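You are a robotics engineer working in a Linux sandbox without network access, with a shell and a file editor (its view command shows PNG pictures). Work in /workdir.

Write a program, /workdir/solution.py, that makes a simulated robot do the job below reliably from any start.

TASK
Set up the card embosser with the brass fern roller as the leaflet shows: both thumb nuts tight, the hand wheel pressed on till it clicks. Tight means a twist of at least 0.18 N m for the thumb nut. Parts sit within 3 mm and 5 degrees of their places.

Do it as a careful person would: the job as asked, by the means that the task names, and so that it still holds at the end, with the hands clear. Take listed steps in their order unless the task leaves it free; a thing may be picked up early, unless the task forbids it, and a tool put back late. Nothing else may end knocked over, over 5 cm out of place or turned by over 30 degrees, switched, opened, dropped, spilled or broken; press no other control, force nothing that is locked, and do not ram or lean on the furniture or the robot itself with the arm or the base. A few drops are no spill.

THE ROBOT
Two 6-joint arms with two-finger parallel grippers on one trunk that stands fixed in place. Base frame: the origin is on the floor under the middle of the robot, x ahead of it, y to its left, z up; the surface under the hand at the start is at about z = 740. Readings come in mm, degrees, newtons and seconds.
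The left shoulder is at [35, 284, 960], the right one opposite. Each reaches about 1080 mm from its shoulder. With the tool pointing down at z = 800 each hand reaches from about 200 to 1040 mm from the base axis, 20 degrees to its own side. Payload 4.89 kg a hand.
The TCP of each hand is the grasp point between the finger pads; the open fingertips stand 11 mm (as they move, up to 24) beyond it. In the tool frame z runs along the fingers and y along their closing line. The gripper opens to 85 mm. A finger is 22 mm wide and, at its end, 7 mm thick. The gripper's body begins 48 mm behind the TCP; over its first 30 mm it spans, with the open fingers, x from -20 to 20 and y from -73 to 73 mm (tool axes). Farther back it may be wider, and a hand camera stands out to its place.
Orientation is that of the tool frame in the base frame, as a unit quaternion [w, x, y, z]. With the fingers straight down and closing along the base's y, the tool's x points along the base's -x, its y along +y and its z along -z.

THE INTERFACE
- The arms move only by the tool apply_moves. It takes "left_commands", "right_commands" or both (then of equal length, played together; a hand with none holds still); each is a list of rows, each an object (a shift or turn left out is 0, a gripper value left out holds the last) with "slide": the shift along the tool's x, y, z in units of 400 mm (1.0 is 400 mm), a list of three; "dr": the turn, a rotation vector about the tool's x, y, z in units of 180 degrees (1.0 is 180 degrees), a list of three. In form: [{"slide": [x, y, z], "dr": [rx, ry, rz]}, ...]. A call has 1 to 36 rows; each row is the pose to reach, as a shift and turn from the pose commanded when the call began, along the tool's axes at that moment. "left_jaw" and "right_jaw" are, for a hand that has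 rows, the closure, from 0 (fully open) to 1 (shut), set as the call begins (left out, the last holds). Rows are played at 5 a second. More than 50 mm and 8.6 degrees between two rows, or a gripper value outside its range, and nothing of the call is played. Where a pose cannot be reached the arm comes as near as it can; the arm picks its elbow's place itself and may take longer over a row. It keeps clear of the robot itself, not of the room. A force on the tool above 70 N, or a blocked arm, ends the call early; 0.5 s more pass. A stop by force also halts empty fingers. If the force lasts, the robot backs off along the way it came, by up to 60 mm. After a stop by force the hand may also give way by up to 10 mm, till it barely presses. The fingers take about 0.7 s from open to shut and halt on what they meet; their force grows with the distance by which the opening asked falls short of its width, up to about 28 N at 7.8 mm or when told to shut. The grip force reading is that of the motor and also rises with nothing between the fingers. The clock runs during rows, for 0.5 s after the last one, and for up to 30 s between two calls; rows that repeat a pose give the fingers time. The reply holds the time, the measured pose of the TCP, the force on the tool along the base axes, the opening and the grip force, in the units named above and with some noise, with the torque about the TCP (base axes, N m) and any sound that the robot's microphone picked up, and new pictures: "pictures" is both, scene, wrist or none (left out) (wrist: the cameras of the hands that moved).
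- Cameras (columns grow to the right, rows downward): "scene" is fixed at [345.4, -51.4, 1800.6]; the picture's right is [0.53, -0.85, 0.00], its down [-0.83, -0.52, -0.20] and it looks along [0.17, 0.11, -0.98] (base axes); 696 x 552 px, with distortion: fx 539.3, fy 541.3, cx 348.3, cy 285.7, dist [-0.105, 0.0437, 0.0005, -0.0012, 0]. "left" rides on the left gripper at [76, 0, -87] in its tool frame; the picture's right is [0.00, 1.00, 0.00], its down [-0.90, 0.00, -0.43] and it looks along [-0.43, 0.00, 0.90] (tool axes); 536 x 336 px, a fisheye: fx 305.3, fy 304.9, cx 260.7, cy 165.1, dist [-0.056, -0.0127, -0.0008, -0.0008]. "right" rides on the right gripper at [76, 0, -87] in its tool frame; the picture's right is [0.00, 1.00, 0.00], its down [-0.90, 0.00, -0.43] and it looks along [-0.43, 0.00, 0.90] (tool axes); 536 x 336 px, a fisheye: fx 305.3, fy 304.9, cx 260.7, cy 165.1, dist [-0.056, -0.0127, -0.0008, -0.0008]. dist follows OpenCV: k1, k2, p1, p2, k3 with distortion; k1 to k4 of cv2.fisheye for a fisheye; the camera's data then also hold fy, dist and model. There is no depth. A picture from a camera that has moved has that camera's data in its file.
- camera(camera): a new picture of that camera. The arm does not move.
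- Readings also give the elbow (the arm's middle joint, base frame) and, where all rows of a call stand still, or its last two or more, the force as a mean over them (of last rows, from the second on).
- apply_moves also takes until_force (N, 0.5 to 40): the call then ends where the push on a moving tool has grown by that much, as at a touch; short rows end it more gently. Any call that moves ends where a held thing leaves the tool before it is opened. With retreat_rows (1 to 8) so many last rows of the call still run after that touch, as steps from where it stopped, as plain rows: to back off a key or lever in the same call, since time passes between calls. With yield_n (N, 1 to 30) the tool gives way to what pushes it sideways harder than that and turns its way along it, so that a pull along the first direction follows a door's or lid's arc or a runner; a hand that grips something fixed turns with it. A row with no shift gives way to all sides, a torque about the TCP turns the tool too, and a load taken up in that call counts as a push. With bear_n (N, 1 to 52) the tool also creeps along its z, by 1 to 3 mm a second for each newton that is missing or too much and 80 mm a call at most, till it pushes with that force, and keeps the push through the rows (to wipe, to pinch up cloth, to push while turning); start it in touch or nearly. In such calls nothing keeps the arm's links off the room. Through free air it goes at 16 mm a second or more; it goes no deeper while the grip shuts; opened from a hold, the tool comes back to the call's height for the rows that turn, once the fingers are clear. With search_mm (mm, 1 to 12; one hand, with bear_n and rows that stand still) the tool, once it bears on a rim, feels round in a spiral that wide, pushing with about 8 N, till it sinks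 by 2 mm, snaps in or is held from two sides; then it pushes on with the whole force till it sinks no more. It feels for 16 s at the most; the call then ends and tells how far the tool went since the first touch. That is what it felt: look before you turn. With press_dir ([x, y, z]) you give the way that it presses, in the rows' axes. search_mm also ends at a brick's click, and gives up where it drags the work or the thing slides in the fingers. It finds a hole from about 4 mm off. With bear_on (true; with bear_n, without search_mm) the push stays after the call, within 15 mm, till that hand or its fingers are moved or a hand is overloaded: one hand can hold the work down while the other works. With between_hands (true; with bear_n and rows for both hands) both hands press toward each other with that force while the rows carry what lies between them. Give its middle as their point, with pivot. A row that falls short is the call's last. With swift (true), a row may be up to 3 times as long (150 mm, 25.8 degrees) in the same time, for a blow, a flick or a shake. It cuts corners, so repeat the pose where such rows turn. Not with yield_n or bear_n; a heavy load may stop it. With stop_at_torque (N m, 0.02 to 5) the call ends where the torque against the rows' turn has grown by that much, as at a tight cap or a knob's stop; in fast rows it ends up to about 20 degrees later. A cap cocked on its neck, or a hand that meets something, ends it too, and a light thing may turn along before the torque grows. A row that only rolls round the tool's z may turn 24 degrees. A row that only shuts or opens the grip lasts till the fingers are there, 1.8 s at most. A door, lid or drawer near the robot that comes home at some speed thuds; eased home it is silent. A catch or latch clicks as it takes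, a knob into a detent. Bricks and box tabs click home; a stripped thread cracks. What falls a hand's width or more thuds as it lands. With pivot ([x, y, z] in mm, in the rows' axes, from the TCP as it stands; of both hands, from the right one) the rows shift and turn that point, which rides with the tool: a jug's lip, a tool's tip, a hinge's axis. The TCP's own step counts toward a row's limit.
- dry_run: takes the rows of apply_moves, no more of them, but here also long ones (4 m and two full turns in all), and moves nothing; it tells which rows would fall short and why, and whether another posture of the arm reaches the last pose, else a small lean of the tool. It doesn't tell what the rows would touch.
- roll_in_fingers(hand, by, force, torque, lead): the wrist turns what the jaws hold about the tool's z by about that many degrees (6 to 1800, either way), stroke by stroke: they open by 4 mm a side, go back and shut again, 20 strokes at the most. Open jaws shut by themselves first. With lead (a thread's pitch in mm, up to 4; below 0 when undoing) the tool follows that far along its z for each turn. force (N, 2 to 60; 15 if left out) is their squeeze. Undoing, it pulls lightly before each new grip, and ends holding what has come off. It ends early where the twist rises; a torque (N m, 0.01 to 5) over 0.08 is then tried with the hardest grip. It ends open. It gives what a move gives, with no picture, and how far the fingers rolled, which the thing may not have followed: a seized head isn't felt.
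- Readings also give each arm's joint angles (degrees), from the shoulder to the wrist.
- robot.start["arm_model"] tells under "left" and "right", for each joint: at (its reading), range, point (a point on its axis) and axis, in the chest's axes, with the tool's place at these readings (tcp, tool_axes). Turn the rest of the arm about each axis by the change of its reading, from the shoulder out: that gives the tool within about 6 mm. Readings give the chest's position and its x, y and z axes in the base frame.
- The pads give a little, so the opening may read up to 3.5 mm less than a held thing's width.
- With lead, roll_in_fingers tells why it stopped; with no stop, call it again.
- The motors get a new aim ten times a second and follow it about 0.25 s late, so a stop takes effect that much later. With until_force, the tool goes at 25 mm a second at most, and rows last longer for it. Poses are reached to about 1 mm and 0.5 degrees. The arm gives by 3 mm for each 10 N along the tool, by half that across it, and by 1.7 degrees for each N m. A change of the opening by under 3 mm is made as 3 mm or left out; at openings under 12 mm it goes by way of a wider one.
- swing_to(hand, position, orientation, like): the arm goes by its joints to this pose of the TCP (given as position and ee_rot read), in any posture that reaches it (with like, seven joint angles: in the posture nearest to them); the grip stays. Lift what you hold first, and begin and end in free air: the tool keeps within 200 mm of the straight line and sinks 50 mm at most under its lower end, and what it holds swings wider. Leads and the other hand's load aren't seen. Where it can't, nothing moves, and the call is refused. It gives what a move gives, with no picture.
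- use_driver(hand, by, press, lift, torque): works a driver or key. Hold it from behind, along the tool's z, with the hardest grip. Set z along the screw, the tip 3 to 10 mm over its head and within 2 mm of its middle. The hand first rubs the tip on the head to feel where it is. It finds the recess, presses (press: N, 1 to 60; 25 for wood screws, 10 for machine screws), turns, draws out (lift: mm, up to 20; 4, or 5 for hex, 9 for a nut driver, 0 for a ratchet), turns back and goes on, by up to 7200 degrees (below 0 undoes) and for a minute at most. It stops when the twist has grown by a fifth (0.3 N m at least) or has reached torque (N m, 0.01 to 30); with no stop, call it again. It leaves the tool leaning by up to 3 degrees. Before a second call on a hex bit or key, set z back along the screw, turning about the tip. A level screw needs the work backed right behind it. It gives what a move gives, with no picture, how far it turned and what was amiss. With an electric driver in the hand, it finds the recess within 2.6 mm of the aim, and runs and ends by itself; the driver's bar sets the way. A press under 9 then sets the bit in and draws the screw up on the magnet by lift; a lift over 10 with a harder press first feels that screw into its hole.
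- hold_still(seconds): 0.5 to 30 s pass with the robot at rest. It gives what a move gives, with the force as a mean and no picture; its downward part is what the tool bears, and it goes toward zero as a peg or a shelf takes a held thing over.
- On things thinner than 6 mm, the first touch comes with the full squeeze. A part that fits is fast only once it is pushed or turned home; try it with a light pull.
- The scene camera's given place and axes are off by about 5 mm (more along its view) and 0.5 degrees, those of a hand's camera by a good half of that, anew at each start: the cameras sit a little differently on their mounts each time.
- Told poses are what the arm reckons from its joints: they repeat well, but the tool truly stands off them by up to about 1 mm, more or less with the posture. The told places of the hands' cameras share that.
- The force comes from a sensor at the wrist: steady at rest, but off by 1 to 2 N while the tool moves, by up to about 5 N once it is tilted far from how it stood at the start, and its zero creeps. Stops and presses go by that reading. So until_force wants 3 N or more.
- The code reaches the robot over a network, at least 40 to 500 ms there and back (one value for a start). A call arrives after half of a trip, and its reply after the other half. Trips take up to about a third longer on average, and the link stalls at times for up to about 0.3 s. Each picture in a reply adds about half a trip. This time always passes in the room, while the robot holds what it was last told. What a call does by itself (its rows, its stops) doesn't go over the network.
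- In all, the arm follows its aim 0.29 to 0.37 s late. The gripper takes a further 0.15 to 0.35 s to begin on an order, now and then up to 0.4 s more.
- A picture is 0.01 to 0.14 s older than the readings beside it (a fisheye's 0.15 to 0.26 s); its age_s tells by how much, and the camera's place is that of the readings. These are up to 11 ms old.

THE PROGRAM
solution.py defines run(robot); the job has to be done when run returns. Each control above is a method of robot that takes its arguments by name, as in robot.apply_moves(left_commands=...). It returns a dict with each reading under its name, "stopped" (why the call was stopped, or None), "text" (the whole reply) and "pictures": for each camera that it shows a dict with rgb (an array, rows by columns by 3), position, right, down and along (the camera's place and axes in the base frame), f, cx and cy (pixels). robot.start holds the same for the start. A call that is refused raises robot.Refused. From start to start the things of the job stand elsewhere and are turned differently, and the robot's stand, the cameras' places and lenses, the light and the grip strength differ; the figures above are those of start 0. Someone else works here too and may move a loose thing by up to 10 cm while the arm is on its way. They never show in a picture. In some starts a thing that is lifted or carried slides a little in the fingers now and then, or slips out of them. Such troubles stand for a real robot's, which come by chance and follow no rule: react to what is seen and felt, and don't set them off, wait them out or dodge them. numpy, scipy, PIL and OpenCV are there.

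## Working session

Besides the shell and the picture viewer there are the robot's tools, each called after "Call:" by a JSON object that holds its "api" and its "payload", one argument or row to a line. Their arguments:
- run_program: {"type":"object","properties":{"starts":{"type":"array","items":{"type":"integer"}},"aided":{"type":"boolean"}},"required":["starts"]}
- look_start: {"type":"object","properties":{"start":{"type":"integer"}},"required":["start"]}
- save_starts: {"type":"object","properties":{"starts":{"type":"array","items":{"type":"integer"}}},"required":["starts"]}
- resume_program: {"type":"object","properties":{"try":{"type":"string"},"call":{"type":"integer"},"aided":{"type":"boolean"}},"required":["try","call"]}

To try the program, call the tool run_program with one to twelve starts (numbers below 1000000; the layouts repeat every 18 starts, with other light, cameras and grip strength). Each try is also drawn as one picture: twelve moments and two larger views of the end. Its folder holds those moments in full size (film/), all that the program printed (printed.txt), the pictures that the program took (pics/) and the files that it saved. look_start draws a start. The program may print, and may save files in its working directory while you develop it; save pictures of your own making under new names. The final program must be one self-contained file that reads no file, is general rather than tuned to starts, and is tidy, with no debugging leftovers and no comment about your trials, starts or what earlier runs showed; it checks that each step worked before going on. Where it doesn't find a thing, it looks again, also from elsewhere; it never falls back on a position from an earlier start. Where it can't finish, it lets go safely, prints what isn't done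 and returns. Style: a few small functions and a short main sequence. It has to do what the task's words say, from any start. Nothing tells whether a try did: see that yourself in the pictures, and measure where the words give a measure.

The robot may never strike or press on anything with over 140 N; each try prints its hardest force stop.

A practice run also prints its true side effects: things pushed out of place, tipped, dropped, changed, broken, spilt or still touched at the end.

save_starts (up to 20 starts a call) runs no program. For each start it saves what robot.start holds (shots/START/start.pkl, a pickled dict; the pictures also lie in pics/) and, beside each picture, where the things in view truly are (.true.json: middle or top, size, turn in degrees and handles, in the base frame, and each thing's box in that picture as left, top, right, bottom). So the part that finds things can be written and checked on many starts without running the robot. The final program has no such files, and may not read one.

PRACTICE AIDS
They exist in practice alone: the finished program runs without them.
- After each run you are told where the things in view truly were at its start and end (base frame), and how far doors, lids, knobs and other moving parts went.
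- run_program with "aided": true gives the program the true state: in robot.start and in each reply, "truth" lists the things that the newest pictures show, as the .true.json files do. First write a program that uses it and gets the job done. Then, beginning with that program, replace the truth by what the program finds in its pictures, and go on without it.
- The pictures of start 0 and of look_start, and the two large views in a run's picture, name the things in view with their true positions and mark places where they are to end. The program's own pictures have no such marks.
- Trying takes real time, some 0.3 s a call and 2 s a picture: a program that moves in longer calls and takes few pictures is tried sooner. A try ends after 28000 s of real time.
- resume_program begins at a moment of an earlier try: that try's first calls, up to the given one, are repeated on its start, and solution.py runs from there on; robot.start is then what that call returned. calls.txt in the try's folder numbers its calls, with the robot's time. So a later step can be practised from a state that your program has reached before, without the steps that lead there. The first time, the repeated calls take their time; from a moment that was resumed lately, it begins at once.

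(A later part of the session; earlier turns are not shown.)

```bash
cd /workdir; ls; wc -l src/*.py; cat build.sh; cat src/a_geom.py src/b_parts.py
```

```text
__pycache__
build.sh
dev
exp.sh
pics
runs
shots
show_truth.py
solution.py
src
src_016
src_020
src_023
src_028
src_032
src_033
src_old
start0
  127 src/a_geom.py
  178 src/b_parts.py
  254 src/c_vision.py
  173 src/d_arm.py
  213 src/e_bench.py
  156 src/f_plan.py
  318 src/g_job.py
  101 src/z_dev.py
 1520 total
#!/bin/bash
# build.sh dev|final
cd /workdir/src
if [ "$1" = final ]; then cat [a-y]_*.py | grep -v '#DEV' > ../solution.py; else cat [a-z]_*.py > ../solution.py; fi
python3 -m py_compile ../solution.py && wc -l ../solution.py
"""Sets up the card embosser as its leaflet shows.

Parts are found by fitting their outlines in the hand cameras' pictures. Lengths are in mm, angles in
degrees, and a pose is a 4 x 4 matrix. Each part's axes are those it has in the finished embosser:
x away from the robot, y to the left along the rollers, z up.
"""
import copy
from contextlib import suppress
from dataclasses import dataclass
from functools import cached_property, lru_cache
from itertools import chain, islice, product

import cv2
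import numpy as np
from numpy.linalg import inv, norm
from scipy.spatial import ConvexHull
from scipy.spatial.transform import Rotation


class Trouble(Exception):
    """A step did not work."""


# ---------------------------------------------------------------- geometry

def pose(shift=(0, 0, 0), turn=(0, 0, 0)):
    T = np.eye(4)
    T[:3, :3] = cv2.Rodrigues(np.radians(turn, dtype=float))[0]
    T[:3, 3] = shift
    return T


def about(axis, angle):
    return pose(turn=angle * np.eye(3)['xyz'.index(axis)])


def carry(T, points):
    return np.asarray(points, float) @ T[:3, :3].T + T[:3, 3]


def turn_of(T):
    return np.degrees(cv2.Rodrigues(T[:3, :3].copy())[0].ravel())


def angle_between(a, b):
    return np.degrees(np.arccos(np.clip(np.dot(a, b) / norm(a) / norm(b), -1, 1)))


def apart(A, B):
    return norm(A[:3, 3] - B[:3, 3])


def raised(T, height):
    return pose((0, 0, height)) @ T


def backed(T, distance):
    return T @ pose((0, 0, -distance))


def box(x, y, z):
    return np.array(list(product(x, y, z)), float)


def drum(axis, radii, levels, middle=(0, 0), sides=32):
    a = np.arange(sides) * 2 * np.pi / sides
    rings = [np.insert(middle + r * np.c_[np.cos(a), np.sin(a)], 'xyz'.index(axis), h, axis=1)
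             for r, h in zip(np.broadcast_to(radii, len(levels)), levels)]
    return np.vstack(rings)


def skin(x, y, z, step=8):
    """Points all over a box."""
    grid = box(*[np.linspace(a, b, int(abs(b - a) / step) + 2) for a, b in (x, y, z)])
    return grid[((grid == grid.min(0)) | (grid == grid.max(0))).any(1)]


class Solid:
    """A convex body. Its paint names the colour by which its outline is found; faces across the bare
    axis don't have that colour."""

    def __init__(self, points, paint=None, bare=None):
        self.points, self.paint = np.array(points, float), paint
        self.low, self.high = self.points.min(0), self.points.max(0)
        hull = ConvexHull(self.points)
        faces = hull.equations
        self.planes = np.unique(faces.round(6), axis=0)
        edges = np.array([(*np.delete(hull.simplices[i], k), i, j)
                          for i, others in enumerate(hull.neighbors) for k, j in enumerate(others)
                          if j > i and faces[i, :3] @ faces[j, :3] < 0.9999])
        if bare:
            faces[abs(faces[:, 'xyz'.index(bare)]) > 0.99] = (0, 0, 0, -1)
        self.edges, self.edge_faces = edges[:, :2], faces[edges[:, 2:]]

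    def at(self, T):
        moved, back = copy.copy(self), inv(T)
        moved.points = carry(T, self.points)
        moved.low, moved.high = moved.points.min(0), moved.points.max(0)
        moved.planes, moved.edge_faces = self.planes @ back, self.edge_faces @ back
        return moved

    def gap(self, points, most):
        """How far the nearest point is outside the body, counted up to the given most."""
        near = points[((points > self.low - most) & (points < self.high + most)).all(1)]
        return (near @ self.planes[:, :3].T + self.planes[:, 3]).max(1).min(initial=most)

    def crossing(self, eye, points, grow=0.0):
        """Where the sight lines enter the body (1 is at the point), or infinity where they miss it."""
        start = self.planes[:, :3] @ eye + self.planes[:, 3] - grow
        slope = (points - eye) @ self.planes[:, :3].T
        t = -start / np.where(abs(slope) < 1e-9, 1e-9, slope)
        enter, leave = np.where(slope < 0, t, -np.inf).max(1), np.where(slope >= 0, t, np.inf).min(1)
        return np.where((enter < leave) & (leave > 0), enter, np.inf)


def placed(solids, T):
    return [solid.at(T) for solid in solids]


def clearance(points, solids, most=20.0):
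    low, high = points.min(0) - most, points.max(0) + most
    return min((s.gap(points, most) for s in solids if (s.low < high).all() and (s.high > low).all()), default=most)


def first_crossing(solids, eye, points, grow=0.0):
    points = np.atleast_2d(points)
    return np.min([np.full(len(points), np.inf)] + [s.crossing(eye, points, grow) for s in solids], axis=0)


# ---------------------------------------------------------------- the embosser and its parts

TABLE = 740
UP = np.array([0, 0, 1])
DOWN = about('y', 180)
SIDES = (1, -1)
POST = ((10.75, 11), (10.75, 111.7), (13.2, 114.1), (28.7, 114.1), (28.7, 11))
FOOT = ((28.7, 11), (28.7, 49.5), (37.8, 11))
FRAME = ([Solid(box((-49.6, 49.6), (-74.6, 74.6), (0, 11)), 'green')]
         + [Solid(box((-10.75, 10.75), (v * 48.3, v * 61.8), (11, 34)), 'green') for v in SIDES]
         + [Solid([(u * x, v * y, z) for x, z in shape for y in (48.3, 61.8)], 'green')
            for shape, u, v in product((POST, FOOT), SIDES, SIDES)]
         + [Solid(drum('z', 4.3, (11, 13.8), (u * 40.1, v * 30.2), 12), 'steel') for u, v in product(SIDES, SIDES)]
         + [Solid(drum('z', 3, (114, 127.3), (v * 20, v * 55), 12), 'steel') for v in SIDES])
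LEAFLET = [Solid([(x, y, z) for x, z in ((0, 4), (149, 266), (153, 264), (4, 2)) for y in (-210, 210)], 'steel')]
LEAFLET_BULK = [Solid([(x, y, z) for x, z in ((-2, 0), (149, 268), (175, 255), (28, 0)) for y in (-210, 210)]),
                Solid(box((0, 193), (-210, 210), (0, 4))), Solid(box((60, 193), (-150, 150), (0, 105)))]
TABLE_TOP = Solid(box((0, 1500), (-1500, 1500), (0, TABLE)))
# In the frame's axes: the corners of the bench it is bolted to, with a margin, the wall, and the room it takes when finished.
BENCH = np.array([(-200, -510), (300, 510)])
WALL = Solid(box((311, 700), (-900, 900), (-100, 900)))
ASSEMBLED = Solid(box((-33, 33), (-68, 68), (0, 144)))
# Round the fern roller: its cradle with the spare roller. Round the wheel: its chock.
CRADLE = [Solid(box((-102, 102), (v * 49, v * 64), (-32, 3))) for v in SIDES] + [
    Solid(drum('y', 18, (-63, 63), (72, 0), 12))]
CHOCK = [Solid(box((u * 21, u * 33), (-23, 23), (-32, -20))) for u in SIDES]


def fingertip(width):
    """How far the fingertips stand beyond the TCP at this opening."""
    return np.sqrt(57.15 ** 2 - (width / 2 - 5.3) ** 2) - 32.4


@dataclass(eq=False)
class Grip:
    tool: np.ndarray    # the TCP in the part's axes
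    width: float
    cost: float

    @property
    def opening(self):
        return self.width + 12

    @cached_property
    def tips(self):
        outer = self.opening / 2 + 7.5
        return carry(self.tool, box((-11, 11), (-outer, outer), [fingertip(self.width)]))


def grips(middle, width, yaws, leans, depths, shifts=(0,), cost=0):
    """Grips across a point of a part. The fingers close along the part's y turned by yaw and lean about that
    line; their tips reach beyond the point by depth, and stand beside it by shift."""
    return [Grip(pose(middle) @ about('z', yaw) @ about('y', -lean) @ DOWN @ pose((shift, 0, depth - fingertip(width))),
                 width, cost + abs(shift) + 3 * max(8 - depth, 0))
            for yaw, lean, depth, shift in product(yaws, leans, depths, shifts)]


@dataclass(eq=False)
class Kind:
    name: str
    solids: list        # it is found by the paint of the first, or else by a black one
    axis: str           # a turn about this axis by a multiple of the step leaves it the same
    step: int
    rests: list         # ways to lie on the table, handiest first: (tilt, spin, span of distinct headings)
    fitting: list       # grips with which it can be fitted
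    moving: list        # grips with which it can be moved or turned over
    entry: float        # this far short of its seat it is clear of the embosser
    slack: float = 0    # this far short of its seat it may sit before it is fastened
    stand: float = 0    # its height in its cradle or chock

    @cached_property
    def marks(self):
        paints = [solid.paint for solid in self.solids if solid is self.solids[0] or solid.paint == 'black']
        return {paint: np.vstack([solid.points for solid in self.solids if solid.paint == paint]) for paint in paints}

    @property
    def paint(self):
        return self.solids[0].paint

    @property
    def body(self):
        return self.marks[self.paint]

    @cached_property
    def turns(self):
        return [about(self.axis, angle) for angle in range(0, 360, self.step)]

    @cached_property
    def corners(self):
        return np.vstack([solid.points for solid in self.solids])

    @cached_property
    def skin(self):
        return np.vstack([skin(*zip(solid.low, solid.high)) for solid in self.solids])

    def askance(self, A, B):
        """The angle between its axis in one pose and in another."""
        return angle_between(*(T[:3, 'xyz'.index(self.axis)] for T in (A, B)))

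    def lying(self, tilt, spin):
        """Its pose at rest on a table at height 0."""
        T = about('x', tilt) @ about('z', spin)
        return raised(T, -carry(T, self.corners)[:, 2].min())


def roller(name, paint, stub, span, entry):
    solids = [Solid(drum('y', (17, 17.9, 17.9, 17), (-42.1, -41.2, 41.2, 42.1)), paint)] + [
        Solid(drum('y', radius, ends), 'steel', 'y') for radius, ends in [(12, (-47, 47)), (9.8, (-63, 63))] + stub]
    across = [(0, 0, 0), 36, (90, -90)]
    return Kind(name, solids, 'y', 10, [(0, 0, span)], grips(*across, (0, 15, -15), [9]),
                grips(*across, range(-45, 46, 15), [9]), entry, stand=32)


ALL_ROUND = range(0, 360, 15)
RUBBER = roller('rubber roller', 'black', [(4.5, (-79.5, 0))], 360, 82)
FERN = roller('fern roller', 'brass', [], 180, 46)
BLOCK = Kind('pressure block',
             [Solid(box((-9.8, 9.8), (-7.6, 7.6), (0.2, 23.7)), 'red')]
             + [Solid(box((-14.8, 14.8), (v * 7.6, v * 10.6), (4.1, 23.7)), 'red') for v in SIDES],
             'z', 180, [(0, 0, 180), (90, 90, 360), (90, 0, 360), (180, 0, 180)],
             grips((0, 0, 19), 21, [0], range(-20, 21, 10), (8, 6)),
             grips((0, 0, 14), 21, [0], ALL_ROUND, (8, 5, 2), (0, 3, -3))
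             + grips((0, 0, 14), 30, [90], ALL_ROUND, (8, 5, 2), (0, 3, -3), cost=5), 25)
BRIDGE = Kind('bridge plate',
              [Solid(box((-29.1, 29.1), (-66, 66), (7.9, 8)), 'steel'), Solid(box((-28, 28), (-65, 65), (0, 1))),
               Solid(box((-6.7, 6.7), (-27.4, 27.4), (8, 29)), 'black')]
              + [Solid(drum('z', 3.75, (8.5, 8.51), (v * 20, v * 55), 12), 'dark') for v in SIDES],
              'z', 180, [(0, 0, 180)],
              grips((0, 0, 20), 14, [90], range(-20, 21, 10), (9, 6)),
              grips((0, 0, 20), 14, [90], ALL_ROUND, (9, 6, 3, 0))
              + grips((0, 0, 20), 56, [0], ALL_ROUND, (9, 6, 3, 0), cost=10), 14)
NUT = Kind('thumb nut',
           [Solid(drum('z', 12.9, (4.9, 15)), 'yellow'), Solid(drum('z', 7, (0, 4.9), sides=16), 'yellow')]
           + [Solid(drum('z', 3.1, (z, z + 0.01), sides=16), 'dark') for z in (15.5, -0.5)],
           'z', 15, [(0, 0, 0), (90, 0, 360), (180, 0, 0)],
           grips((0, 0, 10), 25, [0], [0], [7]),
           grips((0, 0, 10), 25, [0], ALL_ROUND, (6, 3, 0), (0, 3, -3, 6, -6)), 6, slack=6)
WHEEL = Kind('hand wheel',
             [Solid(drum('y', (22.8, 25.7, 25.7), (-11, -8.1, 11)), 'red'),
              Solid(drum('y', 9.5, (-11.6, -11.5), sides=16), 'yellow'),
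              Solid(drum('y', 5, (11.5, 11.6), sides=16), 'dark')],
             'y', 10, [(0, 0, 360), (-90, 0, 0), (90, 0, 0)],
             grips((0, -3, 0), 52, [90], (20, 30, 45), (9, 5, 2)) + grips((0, -3, 0), 52, [90], [15], (5, 2), cost=10)
             + grips((0, -3, 0), 52, [-90], (-20, -30, -45), (9, 5, 2), cost=20),
             grips((0, 0, 0), 52, [90], ALL_ROUND, (9, 5, 1)) + grips((0, 0, 14), 22, (0, 180), [0], [10]),
             18, slack=8, stand=32)
# Shut fingers with the edge of their tips on the middle of the wheel's cap.
PRESSING = grips((0, -11.6, 0), 0, [90], (35, 45), [0], [11])
STANDS = {FERN: CRADLE, WHEEL: CHOCK}

# The leaflet's steps: each part and its seat in the frame's axes.
STEPS = ([(RUBBER, pose((0, 0, 44))), (FERN, pose((0, 0, 80)))]
         + [(BLOCK, pose((0, v * 55, 90))) for v in SIDES] + [(BRIDGE, pose((0, 0, 114.5)))]
         + [(NUT, pose((v * 20, v * 55, 122.5))) for v in SIDES] + [(WHEEL, pose((0, -77, 44)))])


def way_in(kind, seat, distance):
    """Where a part is this far short of its seat: the wheel comes from the side, the others from above."""
    return seat @ pose((0, -distance, 0)) if kind is WHEEL else raised(seat, distance)


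@dataclass(eq=False)
class Part:
    kind: Kind
    at: np.ndarray
    score: float = 0.0      # how well it matched the pictures
    fast: bool = False      # tightened or clicked home
    frame: np.ndarray = None    # the embosser's frame as reckoned by the hand that saw it last

    @property
    def solids(self):
        return placed(self.kind.solids, self.at)

    @property
    def middle(self):
        return carry(self.at, self.kind.body).mean(0)
```

```bash
cd /workdir; cat src/c_vision.py
```

```text
# ---------------------------------------------------------------- seeing

WOOD = np.float32([182, 145, 96])


def tints(rgb):
    """How red, how blue and how light the colours are."""
    log = np.log(rgb + 6)
    return log[..., 0] - log[..., 1], log[..., 2] - log[..., 1], log.mean(-1)


def balanced(rgb):
    """The picture, made good where its red is burnt out, and with the bench's wood in its usual colour."""
    rgb = rgb.astype(np.float32)
    burnt = (rgb[..., 0] > 248) & (rgb[..., 2] < 200)
    rgb[burnt, 0] = np.maximum(rgb[burnt, 0], 1.25 * rgb[burnt, 1])
    red, blue, _ = tints(rgb)
    wood = rgb[(abs(red - 0.25) < 0.2) & (abs(blue + 0.45) < 0.25)]
    return rgb * WOOD / np.float32(np.percentile(wood, 80, axis=0)) if len(wood) > 3000 else rgb


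def camera_axes(picture, origin):
    axes = Rotation.from_matrix(np.array([picture[k] for k in ('right', 'down', 'along')]).T)
    return pose(origin, axes.as_rotvec(degrees=True))


class View:
    """A hand camera's picture. The mount leads from the TCP to the camera; the fingers hide some of it."""

    def __init__(self, picture, tcp, mount, fingers):
        self.lens, self.mount, self.fingers = picture, mount, fingers
        self.image = cv2.GaussianBlur(balanced(picture['rgb']), (0, 0), 0.6)
        self.told = camera_axes(picture, tcp)

    @property
    def at(self):
        return self.told @ self.mount

    @property
    def eye(self):
        return self.at[:3, 3]

    def pixels(self, points):
        """Where points, given in the camera's axes, show in the picture."""
        lens, r = self.lens, np.hypot(points[:, 0], points[:, 1]) + 1e-9
        angle = np.minimum(np.arctan2(r, points[:, 2]), 1.4)
        scale = angle * np.polyval([*lens['dist'][::-1], 1], angle ** 2) / r
        return (lens['cx'], lens['cy']) + points[:, :2] * scale[:, None] * (lens['f'], lens['fy'])

    def ray(self, pixel):
        lens = self.lens
        K = np.array([[lens['f'], 0, lens['cx']], [0, lens['fy'], lens['cy']], [0, 0, 1]])
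        flat = cv2.fisheye.undistortPoints(np.array([[pixel]], float), K, np.array(lens['dist'], float))[0, 0]
        return self.at[:3, :3] @ (*flat, 1)

    def on_level(self, pixel, height):
        """The point at this height that a pixel shows."""
        ray = self.ray(pixel)
        return self.eye + ray * (height - self.eye[2]) / min(ray[2], -1e-3)

    def shape(self, points):
        """The convex outline that points make in the picture."""
        return cv2.convexHull(self.pixels(carry(inv(self.at), points)).astype(np.float32))

    def inside(self, pixels):
        return ((pixels > 3) & (pixels < np.array(self.image.shape[1::-1]) - 4)).all(1)


def likeness(rgb, paint):
    """From 0 to 1: how much the colours look like this paint rather than like the bench's wood."""
    red, blue, light = tints(rgb)
    grey = np.minimum((blue - red + 0.45) / 0.25, (red + 0.3) / 0.15)
    green = np.minimum((-red - 0.1) / 0.25, (0.15 - blue) / 0.1)
    return np.clip({
        'red': (red - 0.5) / 0.35,
        'yellow': (-blue - red - 0.3) / 0.5,
        'brass': (-blue - red - 0.26) / 0.2,
        'steel': grey,
        'black': np.minimum(grey, (4.75 - light) / 0.4),
        'pure green': green,
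        'green': np.maximum(green, np.minimum((0.2 - red) / 0.12, (4.7 - light) / 0.4)),
    }[paint], 0, 1)


def outline(solids, eye, blockers):
    """Points on the visible outline of each painted solid, with the way along it and the way inward."""
    for solid in solids:
        facing = solid.edge_faces[..., :3] @ eye + solid.edge_faces[..., 3] > 0
        ends = solid.points[solid.edges[facing[:, 0] != facing[:, 1]]]
        if solid.paint is None or not len(ends):
            continue
        counts = np.maximum(1, (norm(ends[:, 1] - ends[:, 0], axis=1) / 2).astype(int))
        share = np.concatenate([(np.arange(n) + 0.5) / n for n in counts])[:, None]
        first, last = np.repeat(ends, counts, axis=0).transpose(1, 0, 2)
        points = first + share * (last - first)
        shows = first_crossing(blockers, eye, points, 1.0) > 1
        for other in solids:
            if other is not solid:
                shows &= other.crossing(eye, points, 0.4) > (1e9 if other.paint == solid.paint else 1)
        if shows.any():
            yield solid.paint, points[shows], (last - first)[shows], (solid.points.mean(0) - points)[shows]


def edges_near(view, solids, T, reach, blockers):
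    """For the model at T in the camera's axes: its outline's points in the picture, their paints, the
    picture's edge near each and that edge's normal, which is zero where there is none."""
    steps = np.arange(-reach - 2, reach + 2.1, 0.5)
    found = [(np.zeros((0, 3)), np.zeros(0, str), np.zeros((0, 2)), np.zeros((0, 2)))]
    for paint, points, along, inward in outline(solids, inv(T)[:3, 3], blockers):
        here, ahead, within = (view.pixels(carry(T, points + 0.01 * way)) for way in (0, along, inward))
        normal = (ahead - here)[:, ::-1] * (1, -1)
        normal *= (np.sign(((here - within) * normal).sum(1)) / (norm(normal, axis=1) + 1e-12))[:, None]
        line = (here[:, None] + steps[:, None] * normal[:, None]).astype(np.float32)
        colours = cv2.remap(view.image, line, None, cv2.INTER_LINEAR, borderMode=cv2.BORDER_REPLICATE)
        like = -tints(colours)[2] if paint == 'dark' else likeness(colours, paint)
        if paint == 'brass':    # the etched fern has other colours, but none of them is green
            green = likeness(colours, 'pure green')
            like = np.where(green[:, -1:] > 0.5, 1 - green, like)
        leaves = np.clip(like[:, 1:-9] - like[:, 9:-1], 0, 1)
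        slope = norm(colours[:, 5:-3] - colours[:, 3:-5], axis=2)
        before, peak, after = slope[:, :-2], slope[:, 1:-1], slope[:, 2:]
        merit = peak * leaves * ((peak >= before) & (peak >= after) & (peak > 5) & (leaves > 0.25))
        best = np.arange(len(points)), merit.argmax(1)
        bend = np.minimum(before[best] - 2 * peak[best] + after[best], -1e-6)
        offset = steps[best[1] + 5] + 0.25 * np.clip((before[best] - after[best]) / bend, -1, 1)
        columns = points, np.full(len(points), paint), here + offset[:, None] * normal, normal * (merit[best] > 0)[:, None]
        found.append([column[view.inside(here)] for column in columns])
    return [np.concatenate(column) for column in zip(*found)]


def fit(views, solids, T, spread, reaches, blockers=(), axes=None, mount_spread=(0,) * 6):
    """Moves the model from T till its outline lies on the pictures' edges. The spreads say how far each
    shift and turn is expected to be off: of the model, in the given axes or else in the base's, and of the
    camera's mount. Gives the pose and the share of the outline that was matched."""
    scale = np.array([*spread, *mount_spread], float)
    free = np.flatnonzero(scale)
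    axes = pose(T[:3, 3]) if axes is None else axes
    hiding = [placed([*blockers, *view.fingers], inv(T)) for view in views]

    def unpack(x):
        change = np.zeros(12)
        change[free] = x * scale[free]
        return axes @ pose(change[:3], change[3:6]) @ inv(axes) @ T, pose(change[6:9], change[9:])

    def misses(x):
        model, mount = unpack(x)
        return np.concatenate([((view.pixels(carry(inv(view.at @ mount) @ model, points)) - edge) * normal).sum(1)
                               for view, (points, _, edge, normal) in zip(views, matches)])

    x = np.zeros(len(free))
    for reach in reaches:
        model, mount = unpack(x)
        matches = [edges_near(view, solids, inv(view.at @ mount) @ model, reach, hides) for view, hides in zip(views, hiding)]
        for tolerance in reach * np.array([1, 0.5, 0.3, 0.2]):
            miss = misses(x)
            slopes = np.array([(misses(x + 1e-3 * unit) - miss) / 1e-3 for unit in np.eye(len(x))])
            weight = 200 * len(views) / max(len(miss), 40) / (1 + (miss / tolerance) ** 2)
            x -= np.linalg.solve(slopes * weight @ slopes.T + np.eye(len(x)), slopes * weight @ miss + x)
    _, paints, _, normals = (np.concatenate(column) for column in zip(*matches))
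    hits = [((abs(misses(x)) < 1) & normals.any(1))[paints == paint] for paint in set(paints)]
    score = sum(hit.mean() * min(len(hit), 30) for hit in hits) / max(sum(min(len(hit), 30) for hit in hits), 20)
    model, mount = unpack(x)
    if any(mount_spread):
        views[0].mount[:] = views[0].mount @ mount
    return model, score


def blobs(view, paint):
    """The convex outlines of the picture's patches of this paint."""
    mask = (likeness(view.image, paint) > 0.5).astype(np.uint8)
    if paint == 'brass':
        mask = cv2.morphologyEx(mask, cv2.MORPH_CLOSE, np.ones((7, 7), np.uint8))
    mask = cv2.morphologyEx(mask, cv2.MORPH_OPEN, np.ones((3, 3), np.uint8))
    contours = cv2.findContours(mask, cv2.RETR_EXTERNAL, cv2.CHAIN_APPROX_NONE)[0]
    return [cv2.convexHull(c).astype(np.float32) for c in contours if cv2.contourArea(c) > 30]


def middle(polygon):
    m = cv2.moments(polygon)
    return np.array([m['m10'], m['m01']]) / max(m['m00'], 1e-9)


def overlap(a, b):
    both = cv2.intersectConvexConvex(a, b)[0]
    return both / max(cv2.contourArea(a) + cv2.contourArea(b) - both, 1)


def lay_on(view, blob, corners, T):
    """Shifts a body level from T so that it shows over the blob. Gives its pose and the overlap."""
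    centre = carry(T, corners).mean(0)
    goal = view.on_level(middle(blob), centre[2])
    T = pose(goal - centre) @ T
    T = pose(goal - view.on_level(middle(view.shape(carry(T, corners))), centre[2])) @ T
    return T, overlap(view.shape(carry(T, corners)), blob)


def headings(view, blob, corners, rest, span):
    """The poses, turned from this rest on the table, that cover a blob better than their neighbours."""
    if lay_on(view, blob, corners, raised(rest, TABLE))[1] < 0.2:
        return []
    laid = [lay_on(view, blob, corners, pose((0, 0, TABLE), (0, 0, yaw)) @ rest) for yaw in range(-span // 2, span // 2, 10) or [0]]
    cover = np.array([share for _, share in laid])
    peaks = (cover >= np.roll(cover, 1)) & (cover >= np.roll(cover, -1)) & (cover > max(cover.max() - 0.1, 0.45))
    return [laid[i] for i in np.flatnonzero(peaks)]


def resting(views, kind, shows, blockers):
    """The parts of this kind that the pictures show at rest on the table or in their stands."""
    rests = [(pose(kind.stand * UP), kind.rests[0][2])] * bool(kind.stand)
    rests += [(kind.lying(tilt, spin), span) for tilt, spin, span in kind.rests]
    rests = [(rest, span, 0.9 if rank else 1) for rank, (rest, span) in enumerate(rests)]
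    parts = []
    for view, (paint, corners) in product(views, kind.marks.items()):
        for blob in blobs(view, paint):
            point = view.on_level(middle(blob), TABLE + 15)
            if shows(view, point) and not any(p.score > 0.7 and norm(p.at[:2, 3] - point[:2]) < 20 for p in parts):
                for rest, span, likely in rests:
                    for T, cover in headings(view, blob, corners, rest, span):
                        T, score = fit(views, kind.solids, T, (8, 8, 0.6, 0, 0, min(span, 8)), (6, 3, 2), blockers)
                        hover = T[2, 3] - TABLE - rest[2, 3]
                        score *= likely * min(cover / 0.75, 1) * min(1.25 - abs(hover) / 8, 1)
                        parts.append(Part(kind, raised(T, -hover), score))
    return parts


def askew(views, kind, shows, blockers):
    """The parts of this kind that two pictures show lying anyhow."""
    parts, centre = [], (kind.body.min(0) + kind.body.max(0)) / 2
    attitudes = [pose(turn=turn) @ pose(-centre) for turn in Rotation.random(1200).as_rotvec(degrees=True)]
    for pair in product(*(blobs(view, kind.paint) for view in views)):
        rays = np.array([view.ray(middle(blob)) for view, blob in zip(views, pair)])
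        lengths = np.linalg.lstsq(rays.T * SIDES, views[1].eye - views[0].eye, rcond=None)[0]
        ends = [view.eye + length * ray for view, length, ray in zip(views, lengths, rays)]
        point = np.mean(ends, axis=0)

        def cover(T):
            return np.mean([overlap(view.shape(carry(T, kind.body) + point), blob) for view, blob in zip(views, pair)])

        if (norm(ends[0] - ends[1]) < np.ptp(kind.body, axis=0).max() / 3 and all(shows(view, point) for view in views)
                and max(map(cover, attitudes[:30])) > 0.25):
            for T in sorted(attitudes, key=cover)[-20:]:
                parts.append(Part(kind, *fit(views, kind.solids, pose(point) @ T, (6, 6, 6, 12, 12, 12), (10, 6, 3, 2), blockers)))
    return parts


def distinct(parts):
    """Of parts that are said to lie in one place, the best seen one."""
    kept = []
    for part in sorted(parts, key=lambda part: -part.score):
        if part.score > 0.3 and all(norm(part.middle[:2] - other.middle[:2]) > 22 for other in kept):
            kept.append(part)
    return kept
```

```bash
cd /workdir; cat src/d_arm.py src/e_bench.py
```

```text
# ---------------------------------------------------------------- the arms

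REACH = 810         # upper arm and forearm, a little short of straight
MOST_LEAN = 63
CAMERA = pose((76, 0, -87), (0, -25.5, 0))
WRIST = 70          # the wrist and the forearm's end lie within this of the lines between the wrist's joints
DETOURS = sorted(box((0, -50, -100, -150, -240), (0, -80, 80), (0, 40, 100, 170, 260)), key=norm)


@lru_cache
def hand_skin(width):
    """Points all over the gripper at this opening, in the tool's axes."""
    tip, half = fingertip(width), width / 2
    boxes = [((-20, 20), (-60 - half / 3, 60 + half / 3), (-96, -50)), ((-56, -30), (-19, 19), (-123, -85)),
             ((62, 97), (-14, 14), (-118, -85))]
    for s in SIDES:
        boxes += [((-11, 11), (s * half, s * (half + 7.5)), (tip - 38, tip)),
                  ((-9, 9), (s * (half + 7), s * (half + 14)), (tip - 40, tip - 6)),
                  ((-17, 17), (s * half, s * (half + 32)), (tip - 70, tip - 43))]
    return np.vstack([skin(*b) for b in boxes] + [drum('z', 38, range(-200, -100, 12), sides=16)])


def aimed(place, yaw=0, lean=0):
    """A tool pose that points down, turned by yaw and then leaning ahead."""
    return pose(place) @ about('z', yaw) @ about('y', -lean) @ DOWN


def lean_of(T):
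    return angle_between(T[:3, 2], -UP)


class Hand:
    def __init__(self, robot, name):
        self.robot, self.name, self.side = robot, name, 1 if name == 'left' else -1
        self.base = np.add(robot.start['chest position'], robot.start['arm_model'][name]['point'][0])
        self.home = aimed((440, self.side * 470, 1060))
        self.frame = None               # the embosser's frame as this hand reckons it
        self.load = self.hold = None    # the part it holds, and that part's pose in the tool's axes
        self.lost = None                # a part that has just slipped out
        self.misses = []                # tool poses at which it failed to grip a part
        self.read(robot.start)
        self.mount = inv(camera_axes(self.picture, self.at[:3, 3])) @ camera_axes(self.picture, self.picture['position'])

    def read(self, reply):
        w, *xyz = reply[self.name + '_ee_rot']
        self.at = pose(reply[self.name + '_position'], Rotation.from_quat([*xyz, w]).as_rotvec(degrees=True))
        self.width = reply[self.name + '_gripper_width']
        self.force = np.array(reply[self.name + '_force'])
        self.torque = np.array(reply[self.name + '_ft_torque'])
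        self.stopped, self.heard = reply.get('stopped'), str(reply.get('heard', ''))
        self.picture = reply.get('pictures', {}).get(self.name)
        self.reply = reply  #DEV

    def heading(self, T):
        """The way the arm points, seen from above, at a tool pose."""
        x, y = (T[:3, 3] - 242 * T[:3, 2] - self.base)[:2]
        return np.degrees(np.arctan2(y, x) + self.side * np.arcsin(min(134 / np.hypot(x, y), 1)))

    def roll(self, T):
        """How far the last joint is turned from its middle at a tool pose."""
        yaw = np.degrees(np.arctan2(-T[1, 0] - T[0, 1], T[1, 1] - T[0, 0]))
        return (yaw - self.heading(T) + 180) % 360 - 180

    def wrist(self, T):
        """The wrist's three joints at a tool pose, outermost first."""
        heading = np.radians(self.heading(T))
        across = np.array([-np.sin(heading), np.cos(heading), 0])
        outer, ahead = T[:3, 3] - 242 * T[:3, 2], np.cross(T[:3, 2], across)
        second = outer - 100 * ahead / norm(ahead)
        return np.array([outer, second, second + self.side * 134 * across])

    def stretch(self, T):
        return norm(self.wrist(T)[2] - self.base)

    def effort(self, T):
        """What a tool pose costs in stretch, lean and roll; infinite where the arm can't take it."""
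        stretch, lean, roll = self.stretch(T), lean_of(T), abs(self.roll(T))
        if stretch > REACH or lean > MOST_LEAN or roll > 155:
            return np.inf
        return stretch / 30 + max(stretch - 770, 0) / 3 + lean / 2 + roll / 15

    def room(self, T, width, obstacles, load=()):
        """How much room the hand, its wrist and its load have at a tool pose."""
        joints = self.wrist(T)
        return min(clearance(carry(T, np.vstack([hand_skin(round(width)), *load])), obstacles),
                   clearance(np.vstack(np.linspace(joints[:2], joints[1:], 4)), obstacles, WRIST + 20) - WRIST)

    def line(self, A, B, step=40):
        """Poses from A to B that are one row apart. The wrist unwinds rather than pass through its limit."""
        def numbers(T):
            axis = np.cross(-UP, T[:3, 2])
            return np.r_[T[:3, 3], axis / (norm(axis) + 1e-12) * lean_of(T), self.heading(T) + self.roll(T)]
        a, b = numbers(A), numbers(B)
        count = int(max(norm((b - a)[:3]) / step, (norm((b - a)[3:6]) + abs(b - a)[6]) / 8)) + 1
        return [pose(x[:3], x[3:6]) @ about('z', x[6]) @ DOWN for x in np.linspace(a, b, count + 1)[1:]]

    def drawn_in(self, T):
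        """The pose, moved toward the shoulder as far as is needed to reach it."""
        inward = np.r_[(self.base - T[:3, 3])[:2], 0]
        for _ in range(4):
            T = pose(max(self.stretch(T) - REACH + 3, 0) * inward / norm(inward)) @ T
        return T

    def toll(self, A, B):
        """The length of a move. With a load it counts for more where that would fall far, or off the bench."""
        if not self.load:
            return apart(A, B)
        x, _, z = np.linspace(*((T @ self.hold - self.frame)[:3, 3] for T in (A, B)), 7)[1::2].T
        return apart(A, B) * np.mean(1 + (z / 50) ** 2 + (np.minimum(x + 110 - z, 0) / 20) ** 2)

    def route(self, goal, obstacles):
        """The cheapest way to the goal, with two corners at most, that keeps clear of the obstacles.
        It passes close to them only near its ends, unless there is no other way."""
        load = [carry(self.hold, self.load.kind.skin)] if self.load else []
        ends = [(T, self.room(T, self.width, obstacles, load)) for T in (self.at, goal)]

        def clear(A, B, margin):
            return all(self.stretch(T) < REACH + 4 and self.room(T, self.width, obstacles, load)
                       >= min(margin, *(room - 1 + max(apart(T, end) - 20, 0) / 8 for end, room in ends))
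                       for T in self.line(A, B, 15))

        corners = [[end] + [self.drawn_in(pose(shift) @ end) for shift in DETOURS[1:]] for end, _ in ends]
        reached = lru_cache(None)(lambda end, i, margin: i == 0 or clear(corners[end][0], corners[end][i], margin))
        ways = [((i, j), (self.at, A, B, goal)) for (i, A), (j, B) in product(*map(enumerate, corners))]
        ways.sort(key=lambda way: sum(map(self.toll, way[1], way[1][1:])))
        for margin, ((i, j), stops) in product((15, 6), ways):
            if reached(0, i, margin) and reached(1, j, margin) and clear(*stops[1:3], margin):
                return [T for A, B in zip(stops, stops[1:]) if A is not B for T in self.line(A, B) + [B]]
        raise Trouble(f'the {self.name} hand has no clear way')

    def play(self, poses, width=None, **options):
        """Moves through the poses, and stops early where the robot does."""
        if width is not None:
            options[self.name + '_jaw'] = float(np.clip((84.8 - width) / 84.8, 0, 1))
        for first in range(0, len(poses), 36):
            steps = [inv(self.at) @ T for T in poses[first:first + 36]]
            rows = [{'slide': list(T[:3, 3] / 400), 'dr': list(turn_of(T) / 180)} for T in steps]
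            try:
                self.read(self.robot.apply_moves(**{self.name + '_commands': rows}, **options))
            except self.robot.Refused as refusal:
                raise Trouble(f'a move was refused: {refusal}')
            if 'leant' in self.reply['text']:  #DEV
                log('   LEANT:', [line for line in self.reply['text'].split('\n') if 'leant' in line], self.at)  #DEV
            if self.stopped or self.heard:  #DEV
                log('   stopped:', str(self.stopped)[:100], self.heard)  #DEV
            if self.load and (self.width < 8 or 'left the tool' in str(self.stopped)):
                self.lost, self.load = self.load, None
                self.lost.at = self.at @ self.hold
                raise Trouble(f'the {self.lost.kind.name} slipped out of the fingers')
            if self.stopped:
                break

    def go(self, goal, step=40, **options):
        self.play(self.line(self.at, goal, step) + [goal], **options)

    def settle(self, goal):
        """Goes to a pose, and corrects what is left of the error."""
        for _ in range(3):
            self.go(goal, step=15)
            if apart(self.at, goal) < 0.4:
                break

    def bear(self, force, way, **options):
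        self.play([self.at] * 8, bear_n=force, press_dir=list(self.at[:3, :3].T @ way), **options)

    def look(self):
        self.play([self.at], pictures='wrist')
        tip, half = fingertip(self.width), self.width / 2
        fingers = [Solid(box((-w, w), (s * half, s * (half + thick)), z)).at(self.at) for s in SIDES
                   for w, thick, z in ((11, 12, (tip - 40, tip)), (18, 32, (tip - 80, tip - 38)))]
        return View(self.picture, self.at[:3, 3], self.mount, fingers)


# ---------------------------------------------------------------- what lies where

class Bench:
    """What is known of the things on the bench."""

    def __init__(self, robot):
        self.hands = [Hand(robot, 'left'), Hand(robot, 'right')]
        self.frame = None
        self.fixed = [TABLE_TOP]    # solids to keep clear of that are no parts
        self.tall = []              # solids that hide what is behind them: the frame and the leaflet
        self.stands = {}            # the cradle and the chock
        self.loose, self.fitted = [], []

    def furnish(self, frame, leaflet=None):
        self.frame, self.tall = frame, placed(FRAME, frame)
        self.fixed = [TABLE_TOP, WALL.at(frame), *self.tall]
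        if leaflet is not None:
            self.tall += placed(LEAFLET, leaflet)
            self.fixed += placed(LEAFLET_BULK, leaflet)

    def note_stand(self, part):
        if part.kind in STANDS and abs(part.at[2, 3] - TABLE - part.kind.stand) < 3:
            self.stands[part.kind] = placed(STANDS[part.kind], part.at)

    def parts(self, but=None):
        return [solid for part in self.loose + self.fitted if part is not but for solid in part.solids]

    def obstacles(self, but=None):
        return [*self.fixed, *chain(*self.stands.values()), *self.parts(but)]

    def covers(self, but=None):
        return self.tall + self.parts(but)

    def shows(self, view, point, but=None):
        """Whether a point is over the bench, with nothing known on the sight line to it."""
        place = carry(inv(self.frame), point)
        return ((place[:2] > BENCH[0]).all() and (place[:2] < BENCH[1]).all() and 0 < place[2] < 170
                and first_crossing(self.covers(but) + view.fingers, view.eye, point)[0] > 1.01)

    def travel(self, hand, goal, width=None):
        """Moves a hand through free air, with the other one out of the way. The fingers narrow to the given
        width before the move, or widen to it afterwards."""
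        other = self.hands[self.hands[0] is hand]
        if apart(other.at, other.home) > 30 and goal is not hand.home:
            self.travel(other, other.home)
        if width is not None and width < hand.width - 2:
            hand.play([hand.at] * 4, width)
        hand.play(hand.route(goal, self.obstacles(hand.load)))
        if apart(hand.at, goal) > 8:
            raise Trouble(f'the {hand.name} hand was stopped on its way')
        if width is not None and width > hand.width + 2:
            hand.play([goal] * 4, width)

    def look_from(self, hand, T):
        self.travel(hand, T, 85)
        return hand.look()

    def viewpoints(self, hand, target, ways):
        """Of the ways (yaw, lean, distance) to look at a point, the tool poses that are free and in reach."""
        obstacles = self.obstacles()
        for yaw, lean, distance in ways:
            T = backed(aimed(target, yaw, lean) @ pose(turn=turn_of(CAMERA)), distance) @ inv(CAMERA)
            if hand.effort(T) < np.inf and hand.stretch(T) < REACH - 10 and hand.room(T, 85, obstacles) > 15:
                yield T


def find_frame(bench):
    for x, y in ((600, 0), (560, 110), (560, -110), (640, 50)):
        view = bench.look_from(bench.hands[1], aimed((x, y, 1110), lean=-3))
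        corners = np.vstack([solid.points for solid in FRAME])
        starts = [T for blob in blobs(view, 'pure green') for T, _ in headings(view, blob, corners, np.eye(4), 60)]
        fits = [fit([view], FRAME, T, (20, 20, 0, 0, 0, 10), (12, 8, 4, 2)) for T in starts]
        frame, score = max(fits, key=lambda f: f[1], default=(None, 0))
        log('frame', score, frame)  #DEV
        if score > 0.45:
            return bench.furnish(frame)
    raise Trouble('the frame is not to be seen')


def find_leaflet(bench, views):
    """Finds the leaflet that stands behind the frame, so as to keep clear of it. False if it doesn't show."""
    starts = [bench.frame @ pose((x, y, 0)) for x in (85, 115) for y in range(-150, 151, 25)]
    fits = [fit(views, LEAFLET, T, (20, 20, 0, 0, 0, 4), (14, 6, 3), placed(FRAME, bench.frame)) for T in starts]
    leaflet, score = max(fits, key=lambda f: f[1])
    log('leaflet', score, leaflet, sorted(round(f[1], 2) for f in fits)[-4:])  #DEV
    bench.furnish(bench.frame, leaflet)
    return score > 0.4


def calibrate(bench, hand):
    """Looks at the empty frame from several sides to learn its place and how the camera is mounted."""
    views = []
    for yaw, leans, distances in ((-60, (10, 25, 40), (270, 330)), (0, (-15, 0, 15), (300, 350)), (0, (30, 40), (230, 270)),
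                                  (50, (0, 15, 30), (220, 260)), (90, (10, 25), (230, 290))):
        ways = product([-hand.side * yaw], leans, distances)
        views += [bench.look_from(hand, T) for T in islice(bench.viewpoints(hand, carry(bench.frame, (0, 0, 70)), ways), 1)]
    hand.frame, score = fit(views, FRAME, bench.frame, (5, 5, 0, 0, 0, 2), (10, 6, 3, 2, 2),
                            mount_spread=(2, 2, 5, 0.3, 0.3, 0.3))
    log('calibrated', hand.name, len(views), score, hand.frame, hand.mount)  #DEV
    if score < 0.35:
        raise Trouble(f"the {hand.name} camera's pictures of the frame don't agree")


# From where the bench is looked over: the hand, its place in the frame's axes and its yaw.
LOOKOUTS = ((1, -130, -260, 0), (0, -150, 230, 0), (1, -170, 0, 0), (1, 40, -400, 45), (0, 40, 400, -45),
            (1, -40, -160, 80), (0, -40, 160, -80))


def look_round(bench):
    for which, x, y, yaw in LOOKOUTS:
        hand = bench.hands[which]
        yield bench.look_from(hand, hand.drawn_in(aimed(carry(bench.frame, (x, y, 320)), yaw)))


def survey(bench, views):
    """Goes through pictures of the bench till all the parts have been seen well."""
    kinds, seen = [kind for kind, _ in STEPS], []
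    for count, view in enumerate(views, 1):
        seen = distinct(seen + [part for kind in set(kinds) for part in resting([view], kind, bench.shows, bench.tall)])
        parts = [part for kind in set(kinds) for part in [p for p in seen if p.kind is kind][:kinds.count(kind)]]
        log('survey', [(p.kind.name, round(p.score, 2), p.at) for p in seen])  #DEV
        if count >= 2 and len(parts) == len(kinds) and min(part.score for part in parts) > 0.45:
            break
    bench.loose = parts
    for part in parts:
        bench.note_stand(part)


def close_views(bench, part):
    """A hand and its two pictures of a part's place, from near by and from different sides. They show the wheel's faces."""
    covers, points = bench.covers(part), carry(part.at, part.kind.skin)
    spots = []
    for hand in bench.hands:
        for T in bench.viewpoints(hand, part.middle, product(range(-135, 136, 45), (-10, 15, 35, 50), (210, 280, 350))):
            eye = (T @ CAMERA)[:3, 3]
            hidden = np.mean(first_crossing(covers, eye, points) < 1)
            cost = hand.effort(T) + 80 * hidden + norm(eye - part.middle) / 10 + abs(lean_of(T) - 15) + np.random.uniform(0, 6)
            if part.kind is WHEEL:
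                cost += 2 * max(30 - abs(angle_between(eye - part.middle, part.at[:3, 1]) - 90), 0)
            spots.append((cost, hand, T, eye - part.middle))
    pairs = [(a[0] + b[0] + abs(angle_between(a[3], b[3]) - 55) / 2, a[1], a[2], b[2])
             for a, b in product(spots, spots) if a[1] is b[1] and angle_between(a[3], b[3]) > 25]
    _, hand, *poses = min(pairs, key=lambda pair: pair[0], default=(0, None))
    return hand, [bench.look_from(hand, T) for T in sorted(poses, key=lambda T: apart(T, hand.at))]


def recognise(bench, views, part, seat):
    """The part as the pictures show it, or None. It may lie at rest, in its seat, where it was, or anyhow."""
    kind, covers = part.kind, bench.covers(part)

    def shows(view, point):
        return bench.shows(view, point, part)

    def near(hint, reaches=(8, 4, 2), bonus=0):
        at, score = fit(views, kind.solids, hint, (3,) * 6, reaches, covers)
        return Part(kind, at, score + bonus)

    def propped(parts):
        return [Part(kind, p.at, 0.8 * p.score) for p in parts
                if abs(clearance(carry(p.at, kind.corners), bench.obstacles(part))) < 3]

    found = resting(views, kind, shows, covers) + propped([near(part.at)])
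    if apart(part.at, seat) < 100:
        seated = way_in(kind, seat, 0 if part.fast else kind.slack / 2)
        found += [near(seated), near(seated, (3, 2), 0.05)]     # a narrow search strays less
    if max((p.score for p in found), default=0) < 0.45:
        found += propped(askew(views, kind, shows, covers))
    others = [other for other in bench.loose + bench.fitted if other is not part and other.kind is kind]
    found = [p for p in distinct(found) if all(norm(p.middle - other.middle) > 15 for other in others)]
    log('recognise', kind.name, part.at, [(round(p.score, 2), p.at) for p in found])  #DEV
    return max(found, key=lambda p: p.score - norm(p.middle - part.middle) / 500, default=None)


def inspect(bench, part, seat):
    """Looks at a part from near by and notes how it lies. False if it isn't there."""
    for _ in range(3):
        hand, views = close_views(bench, part)
        seen = recognise(bench, views, part, hand.frame @ seat) if views else None
        keep(bench, views, part, seen)  #DEV
        if not seen:
            return False
        as_thought = norm(seen.middle - part.middle) < 40 and part.kind.askance(seen.at, part.at) < 30
        part.at, part.score, part.frame = seen.at, seen.score, hand.frame
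        bench.note_stand(part)
        if as_thought:
            break
    return True


def patches(bench, view, part):
    """Places where a picture shows the part's paint, in about its size, on nothing that is known."""
    for blob in blobs(view, part.kind.paint):
        far = view.on_level(middle(blob), TABLE + 10)
        point = view.eye + (far - view.eye) * min(first_crossing(bench.covers(part), view.eye, far, 0)[0] - 0.03, 1)
        if bench.shows(view, point, part) and lay_on(view, blob, part.kind.body, pose(point))[1] > 0.2:
            yield point


def find(bench, part, seat):
    """Finds a part where it was, or else anywhere on the bench."""
    if inspect(bench, part, seat):
        return
    tried = []
    for view in look_round(bench):
        for point in list(patches(bench, view, part)):
            if sum(norm(point - other) < 30 for other in tried) < 2:
                tried.append(point)
                part.at = pose(point)
                if inspect(bench, part, seat):
                    return
    raise Trouble(f'the {part.kind.name} is not to be seen')
```

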